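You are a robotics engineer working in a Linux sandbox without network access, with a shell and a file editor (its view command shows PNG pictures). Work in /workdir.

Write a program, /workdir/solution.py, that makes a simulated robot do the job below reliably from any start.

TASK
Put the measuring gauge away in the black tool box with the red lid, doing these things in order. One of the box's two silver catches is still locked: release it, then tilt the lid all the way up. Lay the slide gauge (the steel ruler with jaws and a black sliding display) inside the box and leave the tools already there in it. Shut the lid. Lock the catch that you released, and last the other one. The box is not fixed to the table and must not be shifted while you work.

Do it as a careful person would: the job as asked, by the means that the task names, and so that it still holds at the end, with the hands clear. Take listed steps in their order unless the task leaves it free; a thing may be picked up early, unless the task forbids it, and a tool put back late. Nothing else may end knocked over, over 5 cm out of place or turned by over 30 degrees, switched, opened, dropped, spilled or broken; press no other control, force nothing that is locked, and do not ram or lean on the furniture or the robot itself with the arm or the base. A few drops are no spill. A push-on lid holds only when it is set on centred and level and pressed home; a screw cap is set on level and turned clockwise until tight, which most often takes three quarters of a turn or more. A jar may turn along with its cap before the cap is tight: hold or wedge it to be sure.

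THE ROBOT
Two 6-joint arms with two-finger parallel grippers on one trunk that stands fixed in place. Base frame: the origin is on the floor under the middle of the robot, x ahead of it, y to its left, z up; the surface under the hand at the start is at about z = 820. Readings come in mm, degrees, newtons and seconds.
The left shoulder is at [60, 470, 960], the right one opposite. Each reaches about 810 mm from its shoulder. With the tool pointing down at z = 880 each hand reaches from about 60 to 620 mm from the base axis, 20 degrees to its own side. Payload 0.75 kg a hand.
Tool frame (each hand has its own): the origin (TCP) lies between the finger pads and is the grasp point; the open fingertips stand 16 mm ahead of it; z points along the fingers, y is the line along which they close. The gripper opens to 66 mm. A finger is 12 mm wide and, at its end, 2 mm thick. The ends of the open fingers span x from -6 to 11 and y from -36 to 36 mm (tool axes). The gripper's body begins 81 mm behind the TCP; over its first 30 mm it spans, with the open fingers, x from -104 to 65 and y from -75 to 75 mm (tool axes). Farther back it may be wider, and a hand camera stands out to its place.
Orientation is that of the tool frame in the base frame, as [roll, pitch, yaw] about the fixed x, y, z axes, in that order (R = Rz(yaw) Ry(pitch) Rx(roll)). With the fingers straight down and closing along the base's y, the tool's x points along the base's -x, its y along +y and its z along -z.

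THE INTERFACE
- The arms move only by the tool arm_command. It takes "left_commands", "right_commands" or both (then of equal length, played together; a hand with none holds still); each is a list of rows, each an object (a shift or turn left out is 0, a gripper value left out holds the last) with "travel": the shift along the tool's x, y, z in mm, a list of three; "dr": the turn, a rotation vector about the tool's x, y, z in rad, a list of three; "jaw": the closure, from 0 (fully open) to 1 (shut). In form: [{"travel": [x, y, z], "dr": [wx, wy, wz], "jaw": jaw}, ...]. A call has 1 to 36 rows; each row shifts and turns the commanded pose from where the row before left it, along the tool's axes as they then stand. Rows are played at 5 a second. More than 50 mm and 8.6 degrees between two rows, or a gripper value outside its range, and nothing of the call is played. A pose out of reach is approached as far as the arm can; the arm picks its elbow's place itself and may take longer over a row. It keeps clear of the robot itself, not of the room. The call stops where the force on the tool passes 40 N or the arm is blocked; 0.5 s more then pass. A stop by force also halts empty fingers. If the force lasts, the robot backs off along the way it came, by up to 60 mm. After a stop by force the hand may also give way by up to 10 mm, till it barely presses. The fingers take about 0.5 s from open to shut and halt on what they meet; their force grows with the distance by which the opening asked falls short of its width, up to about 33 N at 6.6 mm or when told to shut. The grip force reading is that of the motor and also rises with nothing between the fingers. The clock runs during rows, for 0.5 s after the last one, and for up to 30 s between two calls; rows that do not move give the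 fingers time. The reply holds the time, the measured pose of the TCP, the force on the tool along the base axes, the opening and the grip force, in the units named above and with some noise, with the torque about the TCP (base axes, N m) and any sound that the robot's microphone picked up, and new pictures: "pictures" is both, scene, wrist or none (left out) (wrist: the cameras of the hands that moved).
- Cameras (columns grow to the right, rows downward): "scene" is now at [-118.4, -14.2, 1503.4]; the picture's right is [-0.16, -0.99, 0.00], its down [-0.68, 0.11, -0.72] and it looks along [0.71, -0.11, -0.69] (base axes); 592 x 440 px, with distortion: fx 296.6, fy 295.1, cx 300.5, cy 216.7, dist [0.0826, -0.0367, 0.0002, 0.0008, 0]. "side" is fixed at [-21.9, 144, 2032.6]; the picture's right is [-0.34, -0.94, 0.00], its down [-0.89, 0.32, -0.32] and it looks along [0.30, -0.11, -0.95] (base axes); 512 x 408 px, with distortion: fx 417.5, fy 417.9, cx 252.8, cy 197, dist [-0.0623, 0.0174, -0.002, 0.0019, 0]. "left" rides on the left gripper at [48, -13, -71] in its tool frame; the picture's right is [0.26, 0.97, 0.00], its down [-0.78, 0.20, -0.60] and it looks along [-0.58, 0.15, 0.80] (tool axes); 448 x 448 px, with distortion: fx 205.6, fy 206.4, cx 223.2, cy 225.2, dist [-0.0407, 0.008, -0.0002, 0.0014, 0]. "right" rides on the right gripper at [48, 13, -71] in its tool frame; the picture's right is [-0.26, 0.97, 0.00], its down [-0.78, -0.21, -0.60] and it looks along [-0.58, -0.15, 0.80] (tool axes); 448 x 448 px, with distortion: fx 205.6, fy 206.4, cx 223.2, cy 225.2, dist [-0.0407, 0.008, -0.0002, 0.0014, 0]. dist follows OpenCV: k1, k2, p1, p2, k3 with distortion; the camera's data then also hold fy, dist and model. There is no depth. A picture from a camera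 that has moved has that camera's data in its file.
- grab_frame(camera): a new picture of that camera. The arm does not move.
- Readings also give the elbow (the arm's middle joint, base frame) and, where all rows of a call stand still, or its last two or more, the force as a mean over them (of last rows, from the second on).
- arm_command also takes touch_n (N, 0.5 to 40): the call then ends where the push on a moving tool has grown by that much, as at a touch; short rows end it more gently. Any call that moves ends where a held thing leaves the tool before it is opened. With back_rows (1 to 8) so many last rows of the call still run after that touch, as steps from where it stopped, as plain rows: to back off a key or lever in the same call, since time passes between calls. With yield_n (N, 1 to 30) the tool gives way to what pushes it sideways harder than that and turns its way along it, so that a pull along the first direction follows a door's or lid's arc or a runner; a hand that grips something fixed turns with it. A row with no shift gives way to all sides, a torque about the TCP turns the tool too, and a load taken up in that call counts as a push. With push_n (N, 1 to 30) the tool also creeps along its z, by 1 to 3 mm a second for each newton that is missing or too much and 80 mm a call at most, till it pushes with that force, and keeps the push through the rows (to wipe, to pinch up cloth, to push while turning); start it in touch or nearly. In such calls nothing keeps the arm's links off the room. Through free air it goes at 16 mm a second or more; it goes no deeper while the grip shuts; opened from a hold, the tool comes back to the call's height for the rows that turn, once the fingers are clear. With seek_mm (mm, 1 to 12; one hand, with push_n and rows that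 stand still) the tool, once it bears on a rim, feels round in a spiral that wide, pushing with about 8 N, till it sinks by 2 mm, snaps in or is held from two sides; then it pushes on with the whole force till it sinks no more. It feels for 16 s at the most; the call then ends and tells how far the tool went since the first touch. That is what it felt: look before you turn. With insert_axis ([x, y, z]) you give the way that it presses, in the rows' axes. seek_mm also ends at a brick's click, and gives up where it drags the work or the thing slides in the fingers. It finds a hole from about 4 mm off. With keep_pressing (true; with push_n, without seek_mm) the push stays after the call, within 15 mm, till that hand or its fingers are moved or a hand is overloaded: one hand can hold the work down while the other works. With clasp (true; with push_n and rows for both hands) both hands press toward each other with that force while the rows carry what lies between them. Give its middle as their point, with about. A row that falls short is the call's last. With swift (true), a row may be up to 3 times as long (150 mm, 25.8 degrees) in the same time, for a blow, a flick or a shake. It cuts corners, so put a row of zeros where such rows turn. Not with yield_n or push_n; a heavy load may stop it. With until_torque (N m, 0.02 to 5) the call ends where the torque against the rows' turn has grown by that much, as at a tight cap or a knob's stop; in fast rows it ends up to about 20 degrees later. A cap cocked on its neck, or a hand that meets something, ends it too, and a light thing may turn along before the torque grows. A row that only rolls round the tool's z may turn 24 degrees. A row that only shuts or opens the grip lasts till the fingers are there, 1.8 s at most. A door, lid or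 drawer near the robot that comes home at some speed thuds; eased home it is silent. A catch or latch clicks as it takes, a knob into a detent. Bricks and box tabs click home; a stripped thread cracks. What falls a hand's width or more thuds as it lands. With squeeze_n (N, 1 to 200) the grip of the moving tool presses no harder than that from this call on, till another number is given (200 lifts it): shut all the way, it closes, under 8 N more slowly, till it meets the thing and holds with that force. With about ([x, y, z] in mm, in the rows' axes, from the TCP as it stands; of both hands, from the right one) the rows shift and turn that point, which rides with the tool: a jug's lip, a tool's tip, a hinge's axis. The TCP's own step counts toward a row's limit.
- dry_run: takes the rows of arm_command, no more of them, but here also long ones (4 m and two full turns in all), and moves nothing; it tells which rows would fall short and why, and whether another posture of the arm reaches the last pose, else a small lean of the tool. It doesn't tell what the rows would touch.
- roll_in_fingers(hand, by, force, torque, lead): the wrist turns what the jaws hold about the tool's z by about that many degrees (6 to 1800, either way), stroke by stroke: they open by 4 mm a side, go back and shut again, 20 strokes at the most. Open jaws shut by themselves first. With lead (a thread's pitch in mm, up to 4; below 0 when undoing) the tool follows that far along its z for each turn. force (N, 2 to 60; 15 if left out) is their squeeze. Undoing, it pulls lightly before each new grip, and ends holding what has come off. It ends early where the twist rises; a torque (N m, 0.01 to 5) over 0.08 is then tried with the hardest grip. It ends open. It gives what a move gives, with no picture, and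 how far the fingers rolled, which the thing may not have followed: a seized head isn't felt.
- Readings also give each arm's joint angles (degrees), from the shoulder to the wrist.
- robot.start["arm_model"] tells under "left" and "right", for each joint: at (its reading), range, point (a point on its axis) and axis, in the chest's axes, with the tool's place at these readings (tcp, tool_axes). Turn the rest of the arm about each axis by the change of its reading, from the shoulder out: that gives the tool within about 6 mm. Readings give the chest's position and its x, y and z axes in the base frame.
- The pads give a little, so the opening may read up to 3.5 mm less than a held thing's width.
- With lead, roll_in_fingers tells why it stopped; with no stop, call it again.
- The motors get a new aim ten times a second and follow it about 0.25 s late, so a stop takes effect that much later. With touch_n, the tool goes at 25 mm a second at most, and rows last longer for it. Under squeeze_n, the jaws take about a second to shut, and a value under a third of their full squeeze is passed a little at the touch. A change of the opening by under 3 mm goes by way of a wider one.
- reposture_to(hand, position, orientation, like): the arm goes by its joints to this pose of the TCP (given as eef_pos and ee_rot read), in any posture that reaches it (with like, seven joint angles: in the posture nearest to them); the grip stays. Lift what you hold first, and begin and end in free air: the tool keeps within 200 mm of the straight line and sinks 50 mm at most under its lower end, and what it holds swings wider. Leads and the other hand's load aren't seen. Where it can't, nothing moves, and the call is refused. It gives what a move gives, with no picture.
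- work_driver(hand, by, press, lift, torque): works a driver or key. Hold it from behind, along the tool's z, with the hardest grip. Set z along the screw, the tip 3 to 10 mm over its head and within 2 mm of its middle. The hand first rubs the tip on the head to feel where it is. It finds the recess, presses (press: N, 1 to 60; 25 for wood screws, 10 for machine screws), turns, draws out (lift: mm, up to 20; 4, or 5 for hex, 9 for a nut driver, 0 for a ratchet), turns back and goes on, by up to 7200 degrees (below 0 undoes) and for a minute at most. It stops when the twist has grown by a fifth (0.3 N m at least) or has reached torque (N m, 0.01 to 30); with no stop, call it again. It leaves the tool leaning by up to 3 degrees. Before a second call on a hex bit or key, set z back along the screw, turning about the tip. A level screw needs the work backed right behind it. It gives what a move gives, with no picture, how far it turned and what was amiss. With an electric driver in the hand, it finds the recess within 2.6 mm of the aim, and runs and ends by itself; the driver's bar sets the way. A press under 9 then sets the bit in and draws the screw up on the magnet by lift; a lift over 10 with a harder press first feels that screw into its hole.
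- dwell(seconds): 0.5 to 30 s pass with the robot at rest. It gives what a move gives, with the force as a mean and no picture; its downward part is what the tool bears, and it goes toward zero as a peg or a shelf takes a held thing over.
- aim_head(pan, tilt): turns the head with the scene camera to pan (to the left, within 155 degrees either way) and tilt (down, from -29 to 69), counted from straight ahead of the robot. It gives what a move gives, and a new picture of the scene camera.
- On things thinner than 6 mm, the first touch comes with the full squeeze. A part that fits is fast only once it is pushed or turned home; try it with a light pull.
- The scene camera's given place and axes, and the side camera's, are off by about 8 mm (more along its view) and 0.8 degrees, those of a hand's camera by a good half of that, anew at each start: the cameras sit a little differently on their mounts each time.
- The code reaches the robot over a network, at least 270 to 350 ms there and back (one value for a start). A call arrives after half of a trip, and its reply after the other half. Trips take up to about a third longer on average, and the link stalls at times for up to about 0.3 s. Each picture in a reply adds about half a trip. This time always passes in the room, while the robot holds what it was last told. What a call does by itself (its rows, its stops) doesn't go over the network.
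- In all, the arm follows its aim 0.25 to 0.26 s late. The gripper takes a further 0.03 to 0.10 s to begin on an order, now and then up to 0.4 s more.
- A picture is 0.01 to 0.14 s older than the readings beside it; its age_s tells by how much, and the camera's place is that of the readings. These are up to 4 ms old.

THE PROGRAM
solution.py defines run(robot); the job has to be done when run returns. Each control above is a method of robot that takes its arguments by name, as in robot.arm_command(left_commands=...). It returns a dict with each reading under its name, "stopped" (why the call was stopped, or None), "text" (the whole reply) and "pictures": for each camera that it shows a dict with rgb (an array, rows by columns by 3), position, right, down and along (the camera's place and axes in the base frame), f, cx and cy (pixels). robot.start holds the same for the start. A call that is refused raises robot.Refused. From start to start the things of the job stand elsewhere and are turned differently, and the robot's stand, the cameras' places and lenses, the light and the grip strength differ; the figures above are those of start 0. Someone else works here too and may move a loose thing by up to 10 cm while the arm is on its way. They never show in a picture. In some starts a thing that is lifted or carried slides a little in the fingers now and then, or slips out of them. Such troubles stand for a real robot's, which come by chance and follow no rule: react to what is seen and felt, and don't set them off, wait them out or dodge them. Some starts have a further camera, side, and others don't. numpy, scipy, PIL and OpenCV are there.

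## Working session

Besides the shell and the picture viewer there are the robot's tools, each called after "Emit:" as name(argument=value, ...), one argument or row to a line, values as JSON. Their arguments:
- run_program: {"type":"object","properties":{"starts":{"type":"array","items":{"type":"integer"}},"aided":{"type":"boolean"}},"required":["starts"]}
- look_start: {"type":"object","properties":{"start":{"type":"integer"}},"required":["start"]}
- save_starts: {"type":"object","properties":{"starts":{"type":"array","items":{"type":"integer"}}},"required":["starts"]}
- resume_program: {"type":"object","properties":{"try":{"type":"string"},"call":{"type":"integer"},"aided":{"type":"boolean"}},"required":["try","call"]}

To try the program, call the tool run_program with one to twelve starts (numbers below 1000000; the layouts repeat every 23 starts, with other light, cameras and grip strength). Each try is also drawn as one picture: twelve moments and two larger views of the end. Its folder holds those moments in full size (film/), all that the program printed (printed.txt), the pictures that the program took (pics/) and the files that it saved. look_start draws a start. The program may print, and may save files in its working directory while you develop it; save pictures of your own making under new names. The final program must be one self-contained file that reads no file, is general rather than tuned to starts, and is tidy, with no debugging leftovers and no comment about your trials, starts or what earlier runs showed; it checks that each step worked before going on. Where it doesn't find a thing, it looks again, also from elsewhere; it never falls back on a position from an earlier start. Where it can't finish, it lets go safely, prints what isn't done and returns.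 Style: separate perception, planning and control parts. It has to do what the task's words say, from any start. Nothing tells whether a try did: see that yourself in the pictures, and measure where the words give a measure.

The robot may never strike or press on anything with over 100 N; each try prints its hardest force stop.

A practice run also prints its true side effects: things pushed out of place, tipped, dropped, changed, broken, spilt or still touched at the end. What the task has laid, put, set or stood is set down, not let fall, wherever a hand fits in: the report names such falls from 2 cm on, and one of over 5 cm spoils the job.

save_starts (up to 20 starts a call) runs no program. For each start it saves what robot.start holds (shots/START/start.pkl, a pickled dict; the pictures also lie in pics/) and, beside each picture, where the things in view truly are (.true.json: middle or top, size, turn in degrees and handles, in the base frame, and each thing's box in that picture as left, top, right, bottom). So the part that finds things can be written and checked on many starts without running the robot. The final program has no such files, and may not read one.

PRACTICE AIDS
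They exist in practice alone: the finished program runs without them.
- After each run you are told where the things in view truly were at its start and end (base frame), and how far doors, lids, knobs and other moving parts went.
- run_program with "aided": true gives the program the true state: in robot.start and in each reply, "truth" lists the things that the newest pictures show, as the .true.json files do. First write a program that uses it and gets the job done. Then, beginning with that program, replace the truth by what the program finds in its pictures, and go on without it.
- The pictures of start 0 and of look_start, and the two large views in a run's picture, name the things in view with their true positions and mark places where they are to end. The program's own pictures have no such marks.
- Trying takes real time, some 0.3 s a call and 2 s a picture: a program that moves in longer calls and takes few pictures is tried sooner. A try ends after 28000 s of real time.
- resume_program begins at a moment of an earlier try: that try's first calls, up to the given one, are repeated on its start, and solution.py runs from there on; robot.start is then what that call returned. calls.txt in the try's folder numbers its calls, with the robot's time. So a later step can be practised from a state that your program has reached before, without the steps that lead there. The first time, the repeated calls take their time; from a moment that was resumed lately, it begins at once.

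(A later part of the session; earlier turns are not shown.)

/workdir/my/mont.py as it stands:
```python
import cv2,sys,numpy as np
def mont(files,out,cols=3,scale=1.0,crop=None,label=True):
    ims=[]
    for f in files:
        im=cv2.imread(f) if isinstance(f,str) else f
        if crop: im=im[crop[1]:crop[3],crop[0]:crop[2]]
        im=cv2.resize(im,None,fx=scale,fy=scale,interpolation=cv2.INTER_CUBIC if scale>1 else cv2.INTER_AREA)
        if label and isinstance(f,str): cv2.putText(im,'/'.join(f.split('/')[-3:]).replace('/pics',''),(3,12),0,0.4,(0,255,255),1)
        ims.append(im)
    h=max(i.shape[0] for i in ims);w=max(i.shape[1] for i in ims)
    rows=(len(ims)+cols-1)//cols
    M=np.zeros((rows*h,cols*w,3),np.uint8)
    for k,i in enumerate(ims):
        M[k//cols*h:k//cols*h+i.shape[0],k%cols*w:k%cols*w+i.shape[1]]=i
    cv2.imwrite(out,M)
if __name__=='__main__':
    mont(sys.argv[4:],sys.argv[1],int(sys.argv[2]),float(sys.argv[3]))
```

View /workdir/my/m1.png

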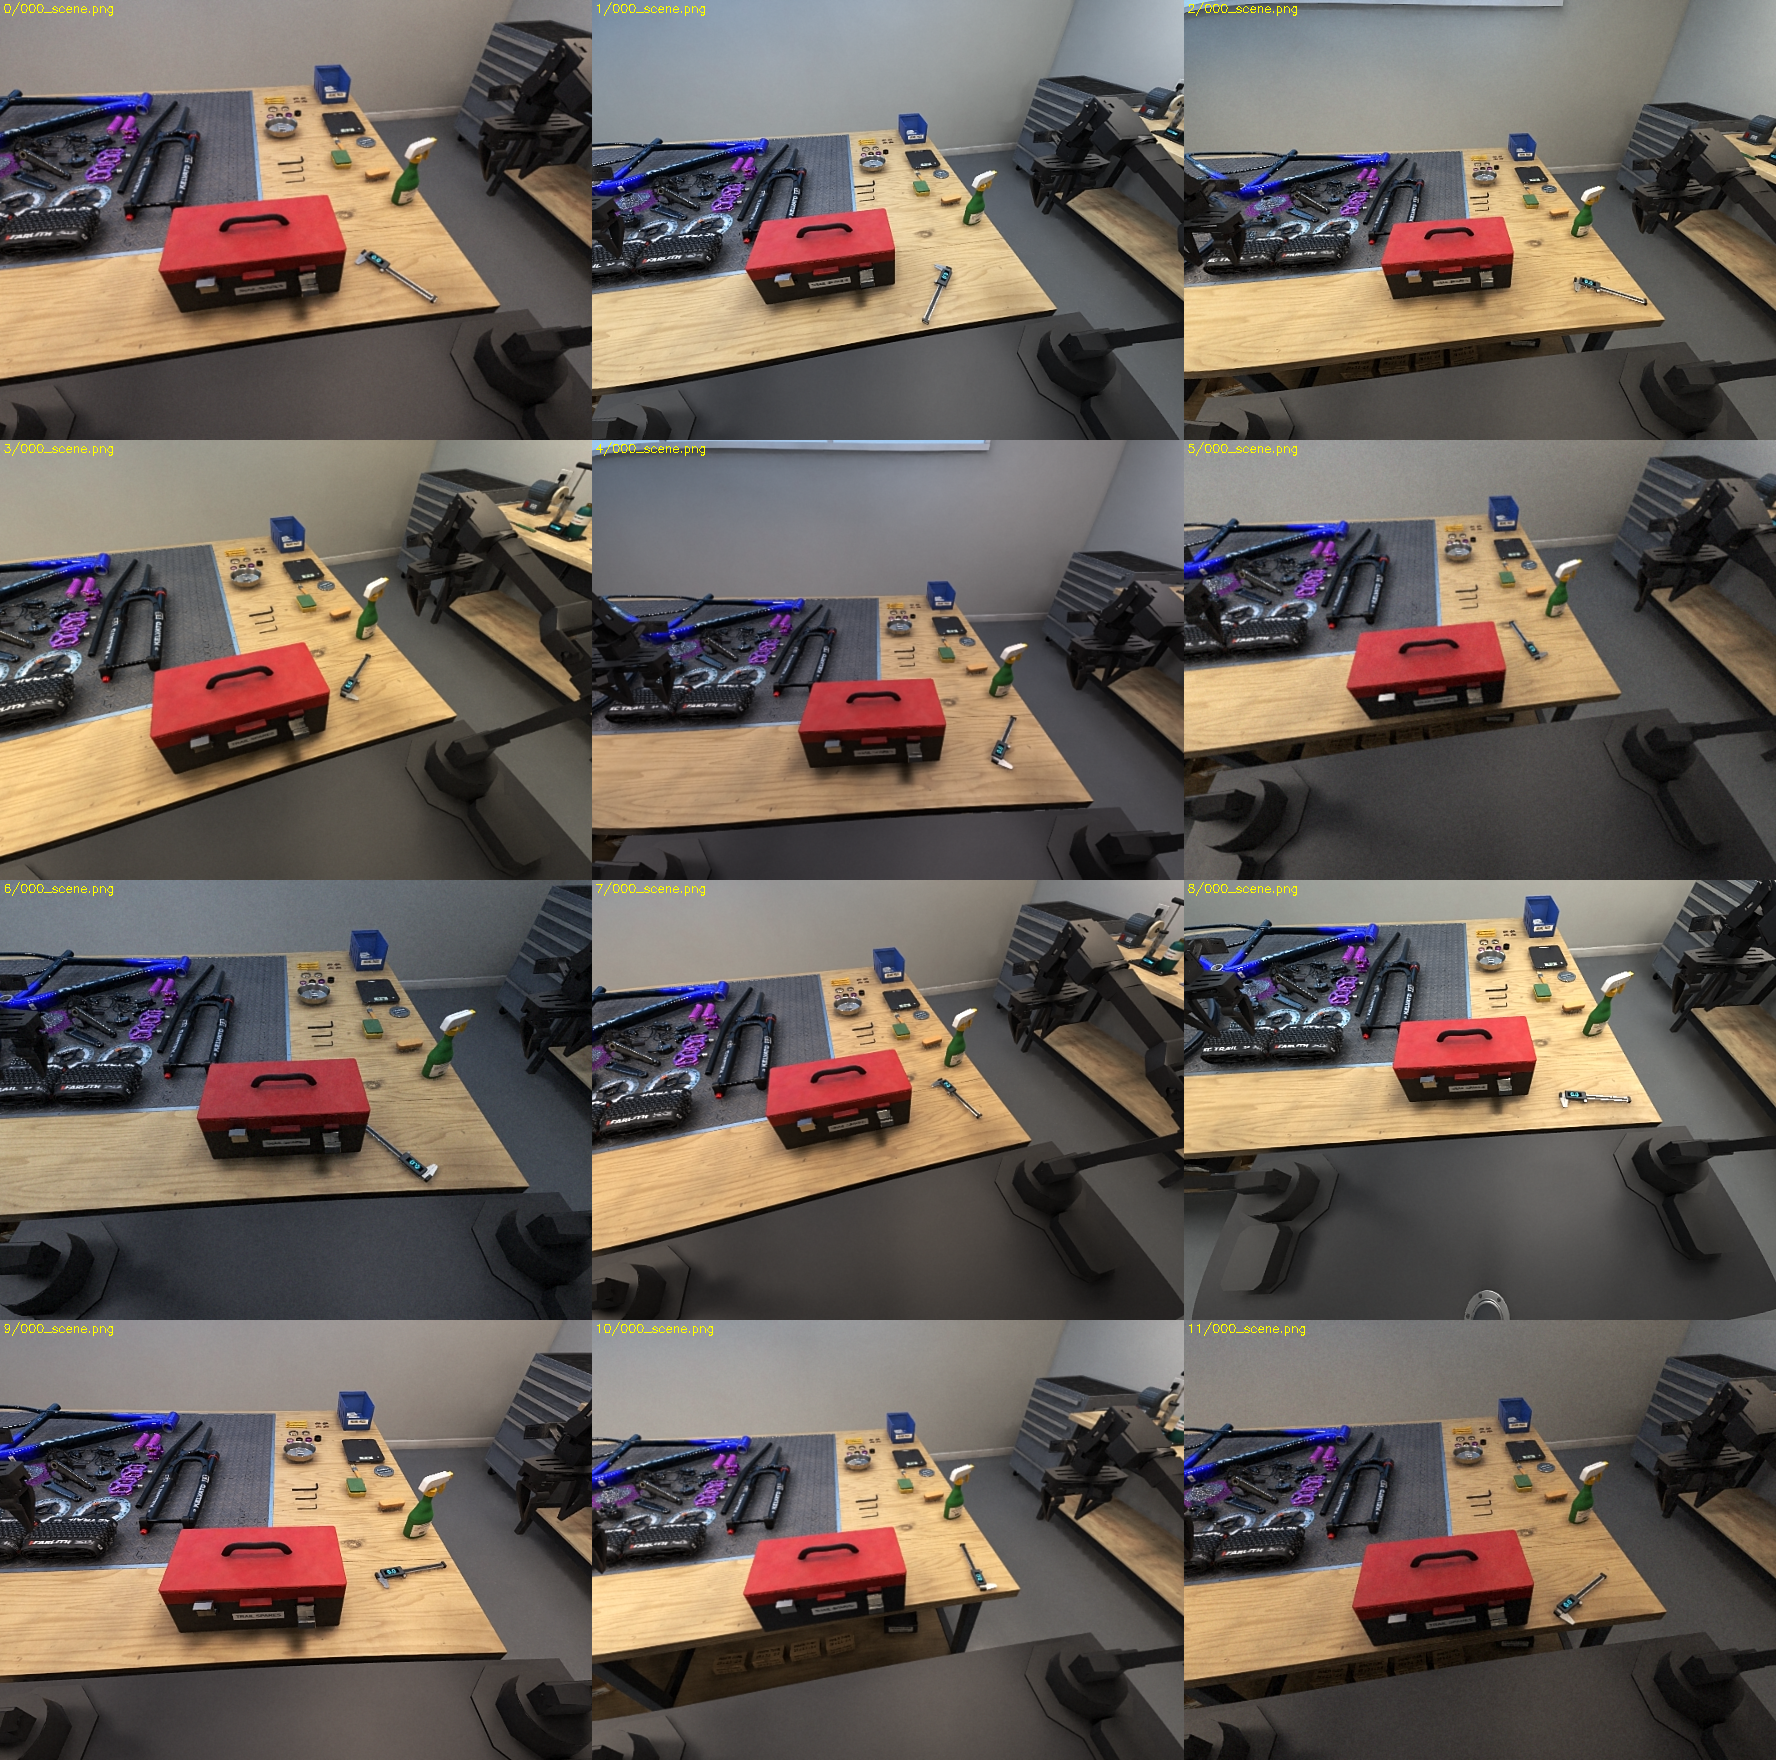

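View /workdir/my/m2.png

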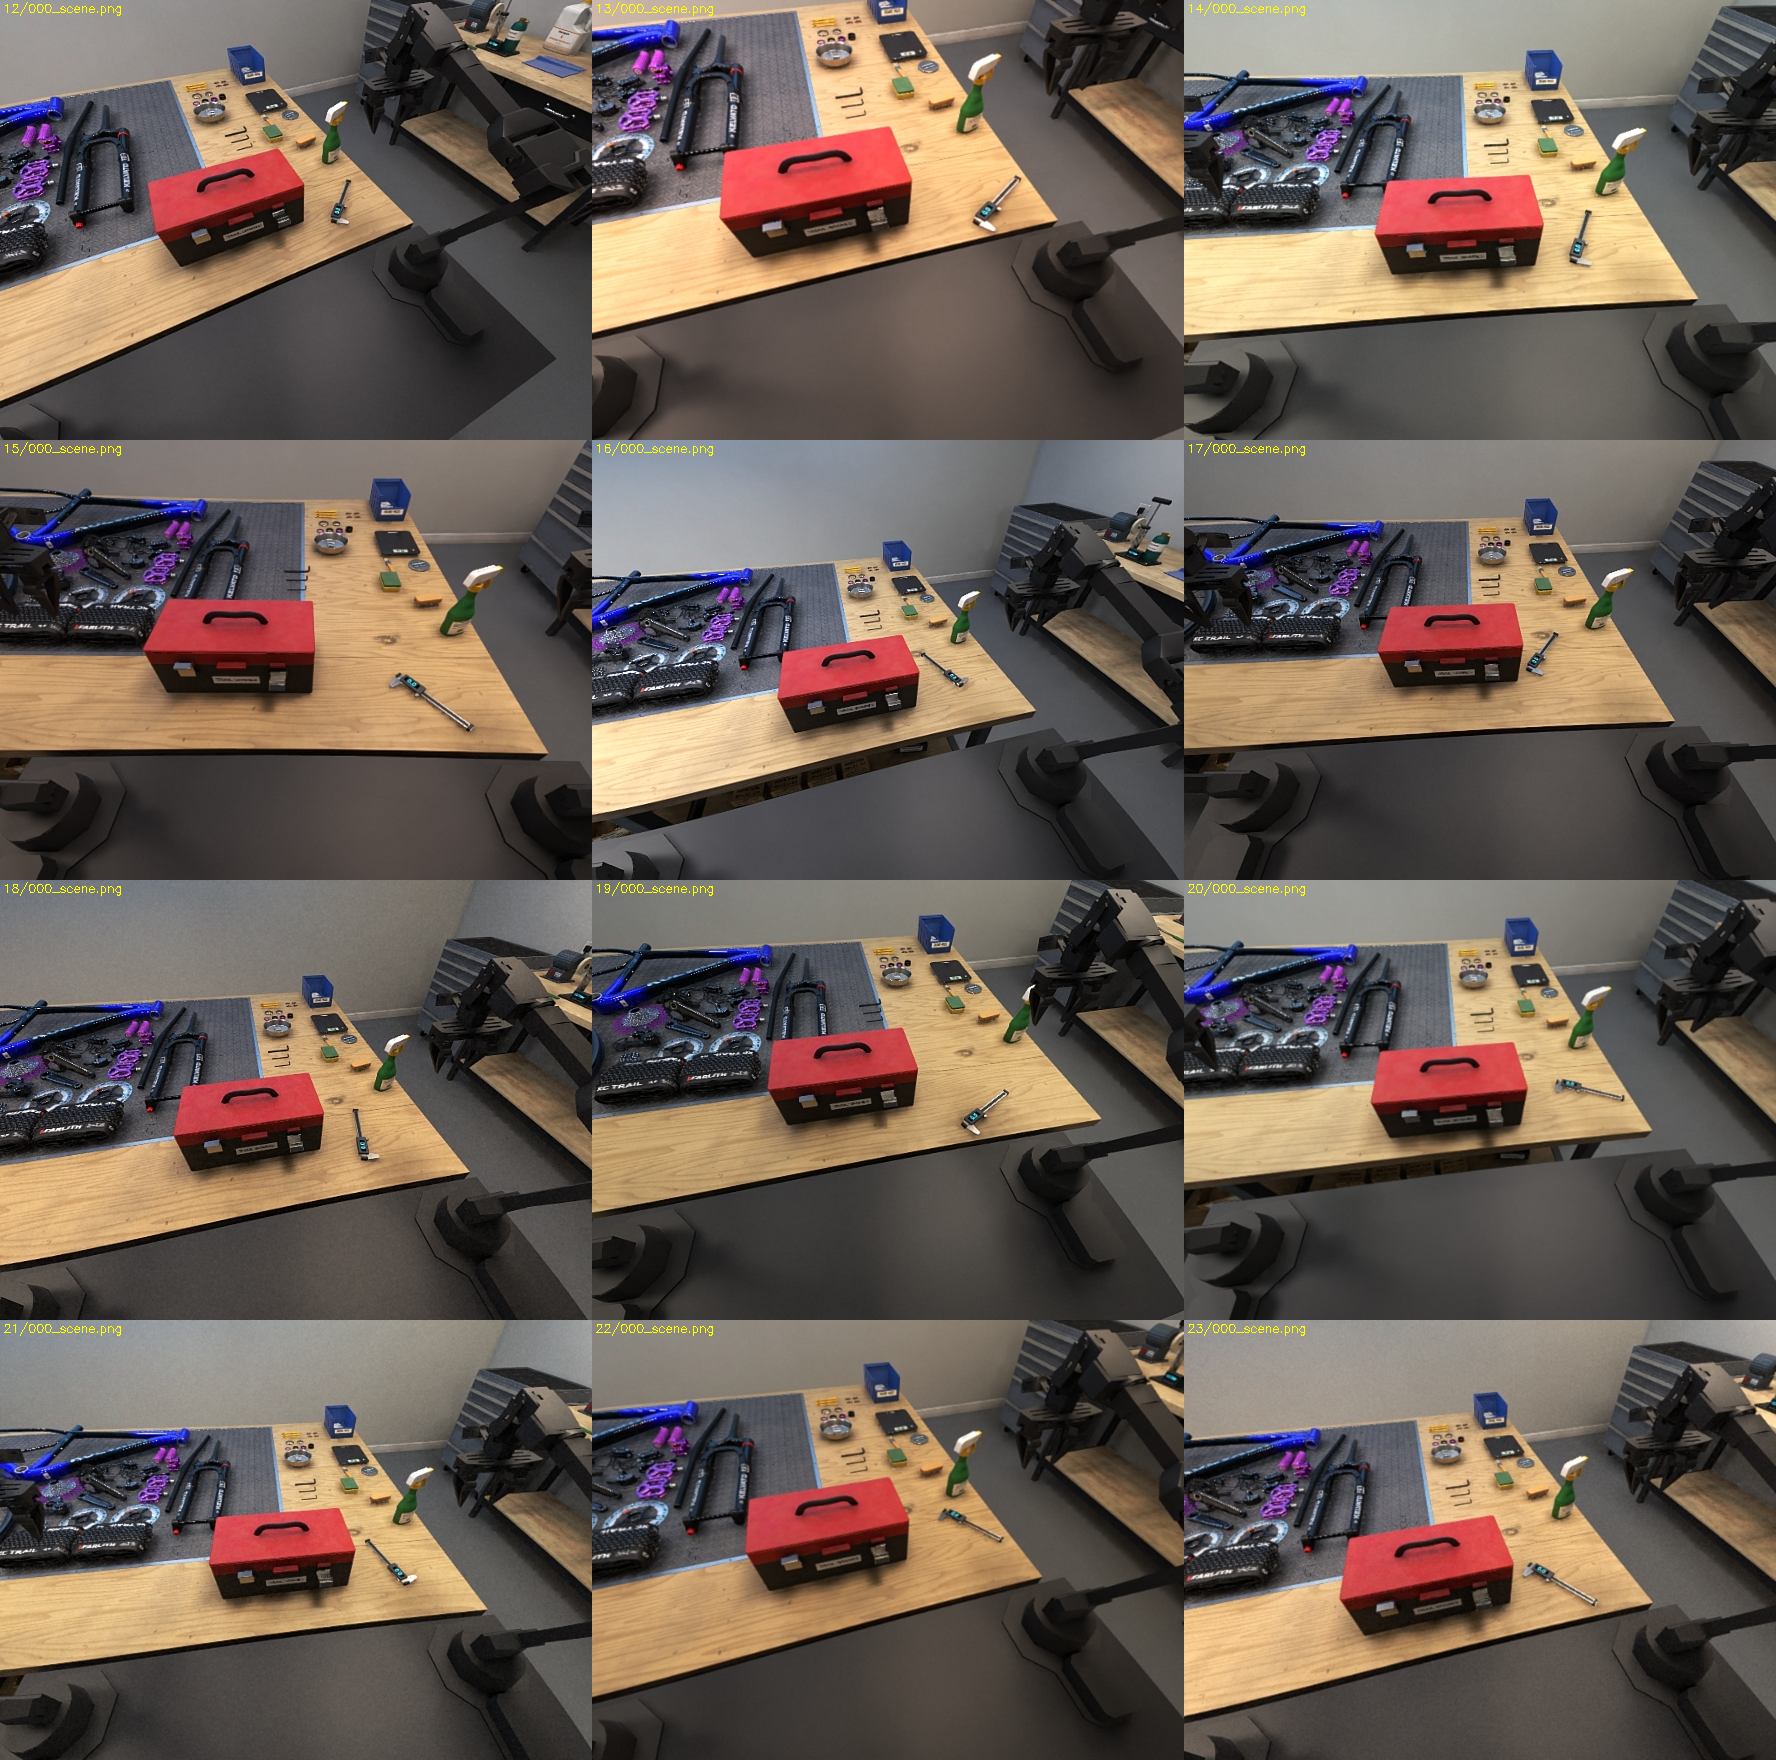

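View /workdir/my/m3.png

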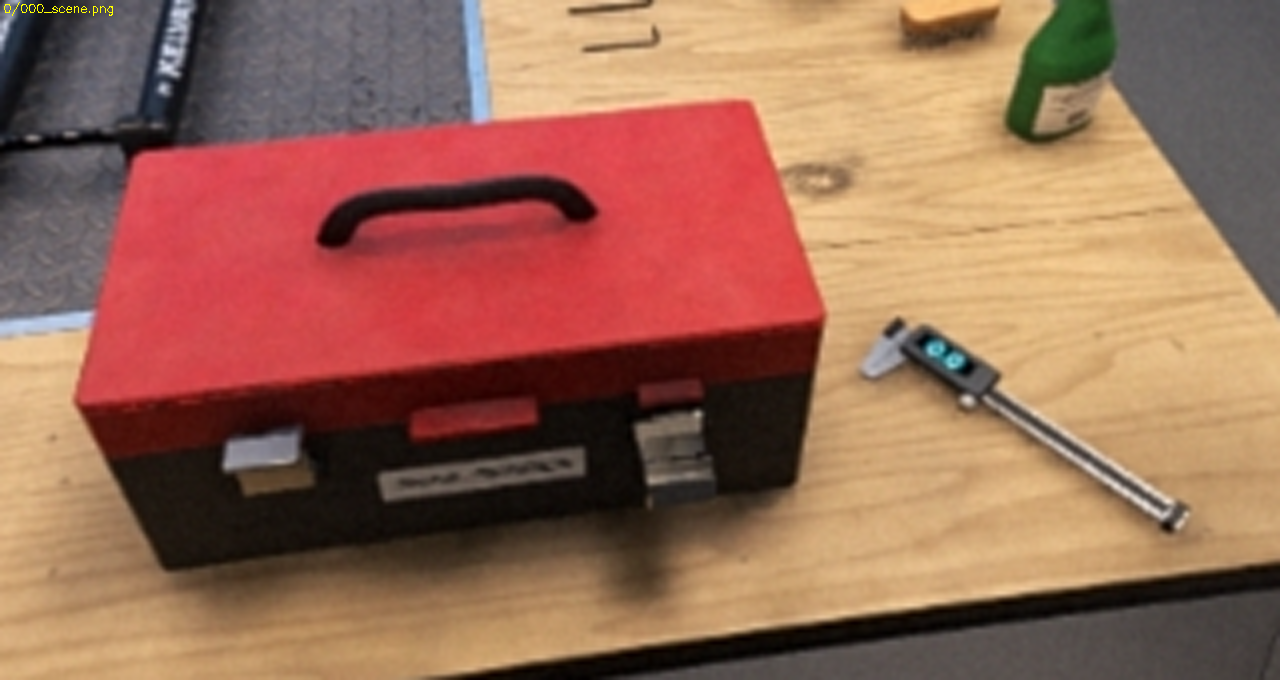

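```bash
cd /workdir; mkdir -p src; cat > src/explib.py <<'E'
import numpy as np, cv2, pickle, time
from scipy.spatial.transform import Rotation as Rot

def rot(r, side): return Rot.from_euler('xyz', r[side+'_ee_rot'], degrees=True).as_matrix()
def pos(r, side): return np.array(r[side+'_eef_pos'], float)
def unit(v): v=np.asarray(v,float); return v/np.linalg.norm(v)
def frame(z, x):
    z=unit(z); x=np.asarray(x,float); x=unit(x-z*(x@z)); return np.column_stack([x,np.cross(z,x),z])
def frame_y(z, y):
    z=unit(z); y=np.asarray(y,float); y=unit(y-z*(y@z)); return np.column_stack([np.cross(y,z),y,z])
def zdir(yaw,pitch):
    a,b=np.radians([yaw,pitch]); return np.array([np.cos(a)*np.cos(b),np.sin(a)*np.cos(b),-np.sin(b)])
def rv(v): return Rot.from_rotvec(v).as_matrix()
LOG=[]
class Rig:
    def __init__(s, robot):
        s.robot=robot; s.last=robot.start
        s.p={k:pos(s.last,k) for k in('left','right')}; s.R={k:rot(s.last,k) for k in('left','right')}
        s.note('start',s.last)
    def note(s,tag,r):
        s.last=r
        LOG.append(dict(tag=tag,r=r,p={k:v.copy() for k,v in s.p.items()},R={k:v.copy() for k,v in s.R.items()}))
    def save(s): pickle.dump(LOG,open('log.pkl','wb'))
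    def rows(s,side,way,step,astep,jaw=None):
        p,R=s.p[side],s.R[side]; rows=[]
        for q,Q in way:
            q=p if q is None else np.asarray(q,float); Q=R if Q is None else Q
            w=Rot.from_matrix(R.T@Q).as_rotvec()
            n=max(1,int(np.ceil(max(np.linalg.norm(q-p)/step,np.degrees(np.linalg.norm(w))/astep))))
            d=(q-p)/n
            for i in range(n):
                row={'travel':(R.T@d).tolist(),'dr':(w/n).tolist()}
                if jaw is not None: row['jaw']=jaw
                p=p+d; R=R@rv(w/n); rows.append((row,p,R))
        return rows
    def go(s,side,way,step=40,astep=8,jaw=None,hold=0,tag='',pictures=None,**kw):
        rows=s.rows(side,way,step,astep,jaw)
        rows+=[({'travel':[0,0,0]},rows[-1][1],rows[-1][2])]*hold
        while rows:
            part,rows=rows[:36],rows[36:]
            k=dict(kw)
            if pictures and not rows: k['pictures']=pictures
            r=s.robot.arm_command(**{side+'_commands':[x[0] for x in part]},**k)
            s.p[side],s.R[side]=part[-1][1],part[-1][2]
            s.note(tag,r); s.show(side,tag)
            if r['stopped']:
                s.p[side],s.R[side]=pos(r,side),rot(r,side); break
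        return r
    def show(s,side,tag):
        r=s.last
        e=pos(r,side)-s.p[side]; a=np.degrees(Rot.from_matrix(rot(r,side)@s.R[side].T).as_rotvec())
        extra=[l for l in r['text'].split('\n') if not l.startswith(('t:','left_','right_','chest','head pan'))]
        tr=''
        if r.get('truth'):
            T=r['truth']; T=T['things'] if isinstance(T,dict) else T
            tr=' '.join('%s=%s'%(t['name'][:7],t['now']) for t in T if t['name'] in('left catch','right catch','tool box lid'))
            tr+=' '.join(' piv%s'%t['pivot'] for t in T if t['name']=='tool box lid')
        print(len(LOG)-1,tag,side[0],'t%.1f'%r['t'],'pos',r[side+'_eef_pos'],'err',e.round(1).tolist(),a.round(1).tolist(),'F',r[side+'_contact_force'],'op',r[side+'_opening'],'q',np.round(r[side+'_joint angles']).astype(int).tolist(),r['stopped'] or '',extra or '',tr)
def truth(r):
    T=r['truth']; T=T['things'] if isinstance(T,dict) else T
    return {t['name']:t for t in T}
E
cat > src/e1.py <<'E'
def run(robot):
    import os
    print(os.getcwd(), os.path.exists('/workdir/src'), [a for a in dir(robot) if not a.startswith('_')])
    g=Rig(robot)
    try:
        print(type(robot.start['truth']))
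        r=g.go('left',[(None,None)],hold=2,tag='still'); print(r['text']); print(list(r))
        g.go('left',[(None,None)],hold=2,tag='still')
        D=frame([0,0,-1],[-1,0,0])
        g.go('left',[([230,130,1100],D)],hold=2,tag='above',pictures='both')
        g.go('left',[(None,None)],hold=2,tag='still')
        g.go('left',[(None,None)],hold=2,tag='still')
        g.go('left',[([230,130,990],D)],hold=2,tag='above2',pictures='both')
        g.go('left',[([225,130,950],frame(zdir(0,70),[-1,0,0]))],hold=2,tag='above3',pictures='both')
        g.go('left',[([230,200,1000],frame(zdir(-70,60),[0,0,-1]))],hold=2,tag='side',pictures='both')
        g.go('left',[([245,175,950],frame(zdir(-70,55),[0,0,-1]))],hold=2,tag='side2',pictures='both')
        g.go('left',[([200,300,1100],D),([300,470,1160],D)],hold=2,tag='home')
        g.go('right',[([200,-90,1100],D)],hold=2,tag='above',pictures='both')
        g.go('right',[([210,-90,960],D)],hold=2,tag='above2',pictures='both')
        g.go('right',[([220,-170,1000],frame(zdir(70,60),[0,0,-1]))],hold=2,tag='side',pictures='both')
        g.go('right',[([230,-140,930],frame(zdir(70,55),[0,0,-1]))],hold=2,tag='side2',pictures='both')
        g.go('right',[([150,-140,1100],frame(zdir(70,55),[0,0,-1])),([100,0,1250],frame(zdir(90,0),[0,0,-1]))],hold=2,tag='show',pictures='both')
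        g.go('right',[([100,0,1250],frame(zdir(90,0),[-1,0,-1]))],hold=2,tag='show',pictures='both')
        g.go('right',[([100,0,1250],frame(zdir(90,0),[1,0,-1]))],hold=2,tag='show',pictures='both')
        g.go('right',[(None,None)],jaw=1,hold=3,tag='show',pictures='both')
        r=robot.dry_run(right_commands=[{'travel':[0,0,600]}]); print(r)
    finally: g.save()
E
cat src/explib.py src/e1.py > solution.py
```

```text
(no output)
```

Emit:
run_program(
  starts=[0],
  aided=true,
)

```text
start 0: the program ran to its end; ended at 51 s after 19 calls; force stops 0; side effects: none; picture: runs/003_start0/film.png
truly, at the start (base frame, mm): left catch middle [276.0, 130.0, 938.0], turned to 0.1 degrees (shut 0.0, open 70.0); tool box lid middle [388.0, 20.0, 978.0], turned to -0.0 degrees (shut 0.0, open 105.0); slide gauge middle [306.0, -325.0, 826.0], turned -143.0 degrees; right catch middle [262.0, -90.0, 912.0], turned to 70.0 degrees (shut 0.0, open 70.0); spray bottle trigger middle [630.0, -519.0, 1000.0], turned to -0.0 degrees (shut 0.0, open 20.0); sliding jaw middle [366.0, -302.0, 828.0], slid to 0.0 (shut 0.0, open 125.0); spray bottle middle [620.0, -490.0, 932.0], turned 110.0 degrees; folded tyre middle [598.0, 598.0, 857.0], turned -91.0 degrees
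truly, at the end (base frame, mm): left catch middle [279.0, 130.0, 938.0], turned to 0.1 degrees (shut 0.0, open 70.0); tool box lid middle [389.0, 19.0, 978.0], turned to -0.0 degrees (shut 0.0, open 105.0); slide gauge middle [306.0, -325.0, 826.0], turned -143.0 degrees; right catch middle [263.0, -90.0, 912.0], turned to 70.0 degrees (shut 0.0, open 70.0); folded tyre middle [598.0, 598.0, 857.0], turned -91.0 degrees
truly, parts that move: left catch turns from 0 (shut) to 70 (open) degrees: 0.1 at the start, 0.1 to 0.1 on the way, 0.1 at the end; tool box lid turns from 0 (shut) to 105 (open) degrees: -0 at the start, -0 to -0 on the way, -0 at the end; right catch turns from 0 (shut) to 70 (open) degrees: 70 at the start, 70 to 70 on the way, 70 at the end; spray bottle trigger turns from 0 (shut) to 20 (open) degrees: -0 at the start, -0 to -0 on the way, -0 at the end; sliding jaw slides from 0 (shut) to 125 (open) mm: 0 at the start, 0 to 0 on the way, 0 at the end
ight joints allow a turn about the tool's z of: [200.0, -150.0]"] left ca=0.1 tool bo=-0.0 right c=70.0 piv[494.0, 19.0, 940.0]
15 show r t40.2 pos [99.5, 2.5, 1241.8] err [-0.5, 2.5, -8.2] [-1.1, -0.9, -0.5] F [-0.8, -11.5, -2.9] op 65.9 q [82, -16, 0, 109, 109, 8, -110]  ["right joints allow a turn about the tool's z of: [290.0, -70.0]"] left ca=0.1 tool bo=-0.0 right c=70.0 piv[494.0, 19.0, 940.0]
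16 show r t43.1 pos [97.8, 2.6, 1241.4] err [-2.2, 2.6, -8.6] [-1.3, -0.4, 0.2] F [-0.2, -1.9, -2.9] op 65.9 q [82, -16, 0, 109, 105, 8, -61]  ["right joints allow a turn about the tool's z of: [240.0, -110.0]"] left ca=0.1 tool bo=-0.0 right c=70.0 piv[494.0, 19.0, 940.0]
17 show r t47.2 pos [98.4, 2.4, 1242.0] err [-1.6, 2.4, -8.0] [-1.3, -0.6, -0.0] F [-0.3, -1.0, -1.8] op 65.9 q [82, -16, 0, 109, 105, 8, -151]  ["right joints allow a turn about the tool's z of: [330.0, -20.0]"] left ca=0.1 tool bo=-0.0 right c=70.0 piv[494.0, 19.0, 940.0]
18 show r t49.6 pos [98.9, 2.5, 1243.1] err [-1.1, 2.5, -6.9] [-0.9, -0.6, -0.1] F [1.4, 0.7, 0.7] op 0.0 q [82, -16, 0, 109, 108, 8, -153]  ["right joints allow a turn about the tool's z of: [330.0, -20.0]"] left ca=0.1 tool bo=-0.0 right c=70.0 piv[494.0, 19.0, 940.0]
{'stopped': None, 'text': 'right hand would fall short: row 1 (row 1: the arm is stretched; short by 343.0 mm and 0.0 degrees; no clear posture reaches the last pose from here)', 'right hand would fall short': 'row 1 (row 1: the arm is stretched; short by 343.0 mm and 0.0 degrees; no clear posture reaches the last pose from here)', 'truth': [{'name': 'left catch', 'centre': [279.0, 130.0, 938.0], 'handles': [[268.0, 130.0, 957.0]], 'moves': 'turns', 'axis': [-0.01, -1.0, 0.0], 'pivot': [290.0, 130.0, 915.0], 'now': 0.1, 'shut_open': [0.0, 70.0]}, {'name': 'tool box lid', 'centre': [389.0, 19.0, 978.0], 'handles': [[280.0, 20.0, 946.0]], 'moves': 'turns', 'axis': [0.01, 1.0, 0.0], 'pivot': [494.0, 19.0, 940.0], 'now': -0.0, 'shut_open': [0.0, 105.0]}, {'name': 'slide gauge', 'centre': [306.0, -325.0, 826.0], 'size': [220.0, 58.0, 12.0], 'yaw': -143.0, 'tilt': 0, 'foot_top_z': [820.0, 832.0]}, {'name': 'right catch', 'centre': [263.0, -90.0, 912.0], 'handles': [[242.0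, -90.0, 909.0]], 'moves': 'turns', 'axis': [-0.01, -1.0, 0.0], 'pivot': [289.0, -90.0, 915.0], 'now': 70.0, 'shut_open': [0.0, 70.0]}, {'name': 'folded tyre', 'centre': [598.0, 598.0, 857.0], 'size': [230.0, 143.0, 74.0], 'yaw': -91.0, 'tilt': 0, 'foot_top_z': [820.0, 894.0]}], 'pictures': {}}
```

```bash
cd /workdir; ls runs/003_start0 runs/003_start0/pics runs/003_start0/film; sed 's/\["[a-z]* joints allow[^]]*\]"\]//' runs/003_start0/printed.txt | head -42 | cut -c1-260; cat runs/003_start0/calls.txt | head -5 | cut -c1-300
```

```text
runs/003_start0:
calls.txt
film
film.png
log.pkl
pics
printed.txt
solution.py

runs/003_start0/film:
00_0s.png
01_6s.png
02_14s.png
03_17s.png
04_19s.png
05_27s.png
06_33s.png
07_35s.png
08_40s.png
09_43s.png
10_50s.png
11_51s.png

runs/003_start0/pics:
000_left.json
000_left.png
000_right.json
000_right.png
000_scene.json
000_scene.png
000_side.json
000_side.png
003_left.json
003_left.png
003_scene.json
003_scene.png
006_left.json
006_left.png
006_scene.json
006_scene.png
007_left.json
007_left.png
007_scene.json
007_scene.png
008_left.json
008_left.png
008_scene.json
008_scene.png
009_left.json
009_left.png
009_scene.json
009_scene.png
011_right.json
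011_right.png
011_scene.json
011_scene.png
012_right.json
012_right.png
012_scene.json
012_scene.png
013_right.json
013_right.png
013_scene.json
013_scene.png
014_right.json
014_right.png
014_scene.json
014_scene.png
015_right.json
015_right.png
015_scene.json
015_scene.png
016_right.json
016_right.png
016_scene.json
016_scene.png
017_right.json
017_right.png
017_scene.json
017_scene.png
018_right.json
018_right.png
018_scene.json
018_scene.png
/workdir/runs/003_start0 True ['Refused', 'start']
<class 'list'>
1 still l t1.4 pos [300.4, 470.4, 1158.2] err [-0.1, 0.0, 0.1] [0.0, 0.0, 0.0] F [-0.4, -0.5, -1.7] op 65.9 q [0, -19, 0, 91, 0, 109, 0]   left ca=0.1 tool bo=-0.0 right c=70.0 piv[492.0, 20.0, 940.0]
t: 1.4
left_eef_pos: [300.4, 470.4, 1158.2]
left_ee_rot: [-180.0, -0.4, -180.0]
left_contact_force: [-0.4, -0.5, -1.7]
left_mean force: [-1.01, -0.76, -2.18]
left_torque: [0.06, -0.36, 0.04]
left_opening: 65.9
left_grasp_force: 0.1
left_joint angles: [-0.1, -19.2, 0.0, 90.8, 0.0, 108.9, -0.2]
left_elbow: [17.0, 470.1, 1263.1]
right_eef_pos: [300.6, -469.9, 1158.5]
right_ee_rot: [-179.9, -0.3, -179.9]
right_contact_force: [-0.9, -0.7, -1.0]
right_mean force: [-0.77, -0.95, -1.82]
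right_torque: [0.06, -0.27, 0.02]
right_opening: 65.9
right_grasp_force: 0.0
right_joint angles: [0.1, -19.2, 0.0, 90.7, -0.1, 108.9, -0.1]
right_elbow: [17.1, -470.1, 1263.0]
left joints allow a turn about the tool's z of: [170.0, -170.0]
chest position: [0.0, 0.1, 959.9]
chest axes: [[1.0, 0.0, 0.0], [0.0, 1.0, 0.0], [0.0, 0.0, 1.0]]
head pan, tilt: [-9.1, 43.9]
['stopped', 'text', 't', 'left_eef_pos', 'left_ee_rot', 'left_contact_force', 'left_mean force', 'left_torque', 'left_opening', 'left_grasp_force', 'left_joint angles', 'left_elbow', 'right_eef_pos', 'right_ee_rot', 'right_contact_force', 'right_mean force', '
2 still l t2.9 pos [300.4, 470.5, 1158.2] err [-0.1, 0.1, 0.1] [0.0, 0.0, 0.0] F [-0.7, -1.2, -2.0] op 65.9 q [0, -19, 0, 91, 0, 109, 0]   left ca=0.1 tool bo=-0.0 right c=70.0 piv[492.0, 20.0, 940.0]
3 above l t6.0 pos [229.2, 132.4, 1096.2] err [-0.8, 2.4, -3.8] [0.8, -0.0, 0.0] F [-5.4, 12.1, -7.5] op 65.9 q [64, 4, 0, 78, 0, 99, 64]   left ca=0.1 tool bo=-0.0 right c=70.0 piv[492.0, 20.0, 940.0]
4 still l t7.8 pos [229.2, 132.0, 1096.4] err [-0.8, 2.0, -3.6] [0.7, -0.1, 0.0] F [-5.3, 10.5, -5.6] op 65.9 q [64, 5, 0, 77, 0, 99, 64]   left ca=0.1 tool bo=-0.0 right c=70.0 piv[492.0, 20.0, 940.0]
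5 still l t9.3 pos [229.5, 131.5, 1096.6] err [-0.5, 1.5, -3.4] [0.7, -0.1, 0.0] F [-4.8, 10.1, -4.2] op 65.9 q [64, 5, 0, 77, 0, 99, 64]   left ca=0.1 tool bo=-0.0 right c=70.0 piv[492.0, 20.0, 940.0]
6 above2 l t11.2 pos [230.2, 128.9, 990.0] err [0.2, -1.1, 0.0] [0.2, -0.3, -0.2] F [0.2, -1.7, 5.3] op 65.9 q [64, 6, 0, 97, 0, 78, 64]   left ca=0.1 tool bo=-0.0 right c=70.0 piv[492.0, 20.0, 940.0]
7 above3 l t13.6 pos [227.5, 130.9, 941.8] err [2.5, 0.9, -8.2] [1.7, 0.1, 0.2] F [4.6, -13.0, 0.7] op 65.9 q [74, 5, 0, 109, -22, 63, 83]   left ca=0.1 tool bo=-0.0 right c=70.0 piv[492.0, 20.0, 940.0]
8 side l t17.0 pos [230.1, 199.7, 994.8] err [0.1, -0.3, -5.2] [1.2, -0.1, -0.2] F [3.6, -6.6, -2.6] op 65.9 q [53, -23, 0, 130, 11, 45, -23]   left ca=0.1 tool bo=-0.0 right c=70.0 piv[492.0, 20.0, 940.0]
9 side2 l t19.1 pos [242.5, 176.0, 956.5] err [-2.5, 1.0, 6.5] [-0.2, -0.7, -0.5] F [-3.4, 2.5, 11.4] op 65.3 q [53, -17, 0, 136, 21, 28, -34]   left ca=0.1 tool bo=-0.0 right c=70.0 piv[494.0, 19.0, 940.0]
10 home l t23.9 pos [298.6, 469.9, 1163.6] err [-1.4, -0.1, 3.6] [0.2, -0.4, -0.1] F [-8.3, -0.4, -11.8] op 65.9 q [0, -20, 0, 90, 0, 109, 0]   left ca=0.1 tool bo=-0.0 right c=70.0 piv[494.0, 19.0, 940.0]
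11 above r t27.2 pos [199.6, -94.0, 1099.6] err [-0.4, -4.0, -0.4] [-0.6, -0.1, 0.2] F [-4.9, -15.9, -11.8] op 65.9 q [70, 9, 0, 70, 0, 101, 70]   left ca=0.1 tool bo=-0.0 right c=70.0 piv[494.0, 19.0, 940.0]
12 above2 r t29.7 pos [209.7, -90.8, 962.9] err [-0.3, -0.8, 2.9] [-0.2, -0.3, 0.1] F [0.3, 2.2, 6.2] op 65.9 q [69, 12, 0, 94, 0, 75, 68]   left ca=0.1 tool bo=-0.0 right c=70.0 piv[494.0, 19.0, 940.0]
13 side r t33.3 pos [220.3, -169.5, 995.0] err [0.3, 0.5, -5.0] [-1.4, 0.0, 0.1] F [4.9, 11.1, 3.7] op 65.9 q [59, -19, 0, 127, 7, 44, -15]   left ca=0.1 tool bo=-0.0 right c=70.0 piv[494.0, 19.0, 940.0]
14 side2 r t35.4 pos [231.1, -140.7, 932.6] err [1.1, -0.7, 2.6] [-0.1, -0.6, 0.1] F [1.8, 1.4, 6.9] op 65.9 q [60, -9, 0, 134, 15, 22, -23]   left ca=0.1 tool bo=-0.0 right c=70.0 piv[494.0, 19.0, 940.0]
15 show r t40.2 pos [99.5, 2.5, 1241.8] err [-0.5, 2.5, -8.2] [-1.1, -0.9, -0.5] F [-0.8, -11.5, -2.9] op 65.9 q [82, -16, 0, 109, 109, 8, -110]   left ca=0.1 tool bo=-0.0 right c=70.0 piv[494.0, 19.0, 940.0]
16 show r t43.1 pos [97.8, 2.6, 1241.4] err [-2.2, 2.6, -8.6] [-1.3, -0.4, 0.2] F [-0.2, -1.9, -2.9] op 65.9 q [82, -16, 0, 109, 105, 8, -61]   left ca=0.1 tool bo=-0.0 right c=70.0 piv[494.0, 19.0, 940.0]
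1 1.4 s arm_command
2 2.9 s arm_command
3 6.0 s arm_command
4 7.8 s arm_command
5 9.3 s arm_command
```

View /workdir/runs/003_start0/film.png

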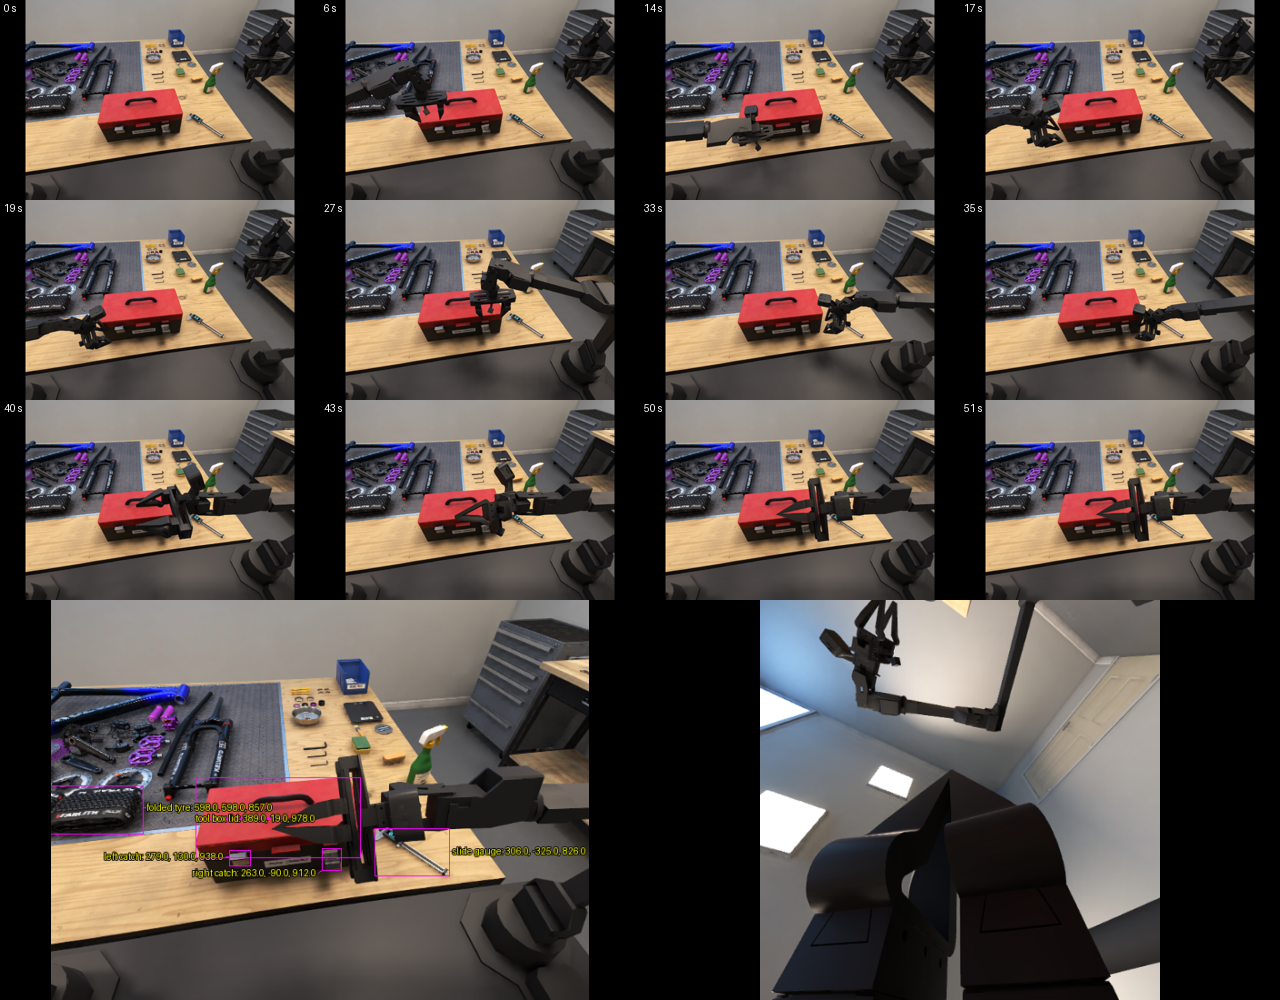

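```bash
cd /workdir; P=runs/003_start0/pics; python3 my/mont.py my/a.png 3 1.2 $P/003_left.png $P/006_left.png $P/007_left.png $P/008_left.png $P/009_left.png $P/011_right.png $P/012_right.png $P/013_right.png $P/014_right.png; python3 -c "
import sys;sys.path.insert(0,'my')
from mont import *
mont([f'$P/0{s}_scene.png' for s in (15,16,17,18)],'my/b.png',2,2.5,crop=(220,130,520,350))"
```

```text
(no output)
```

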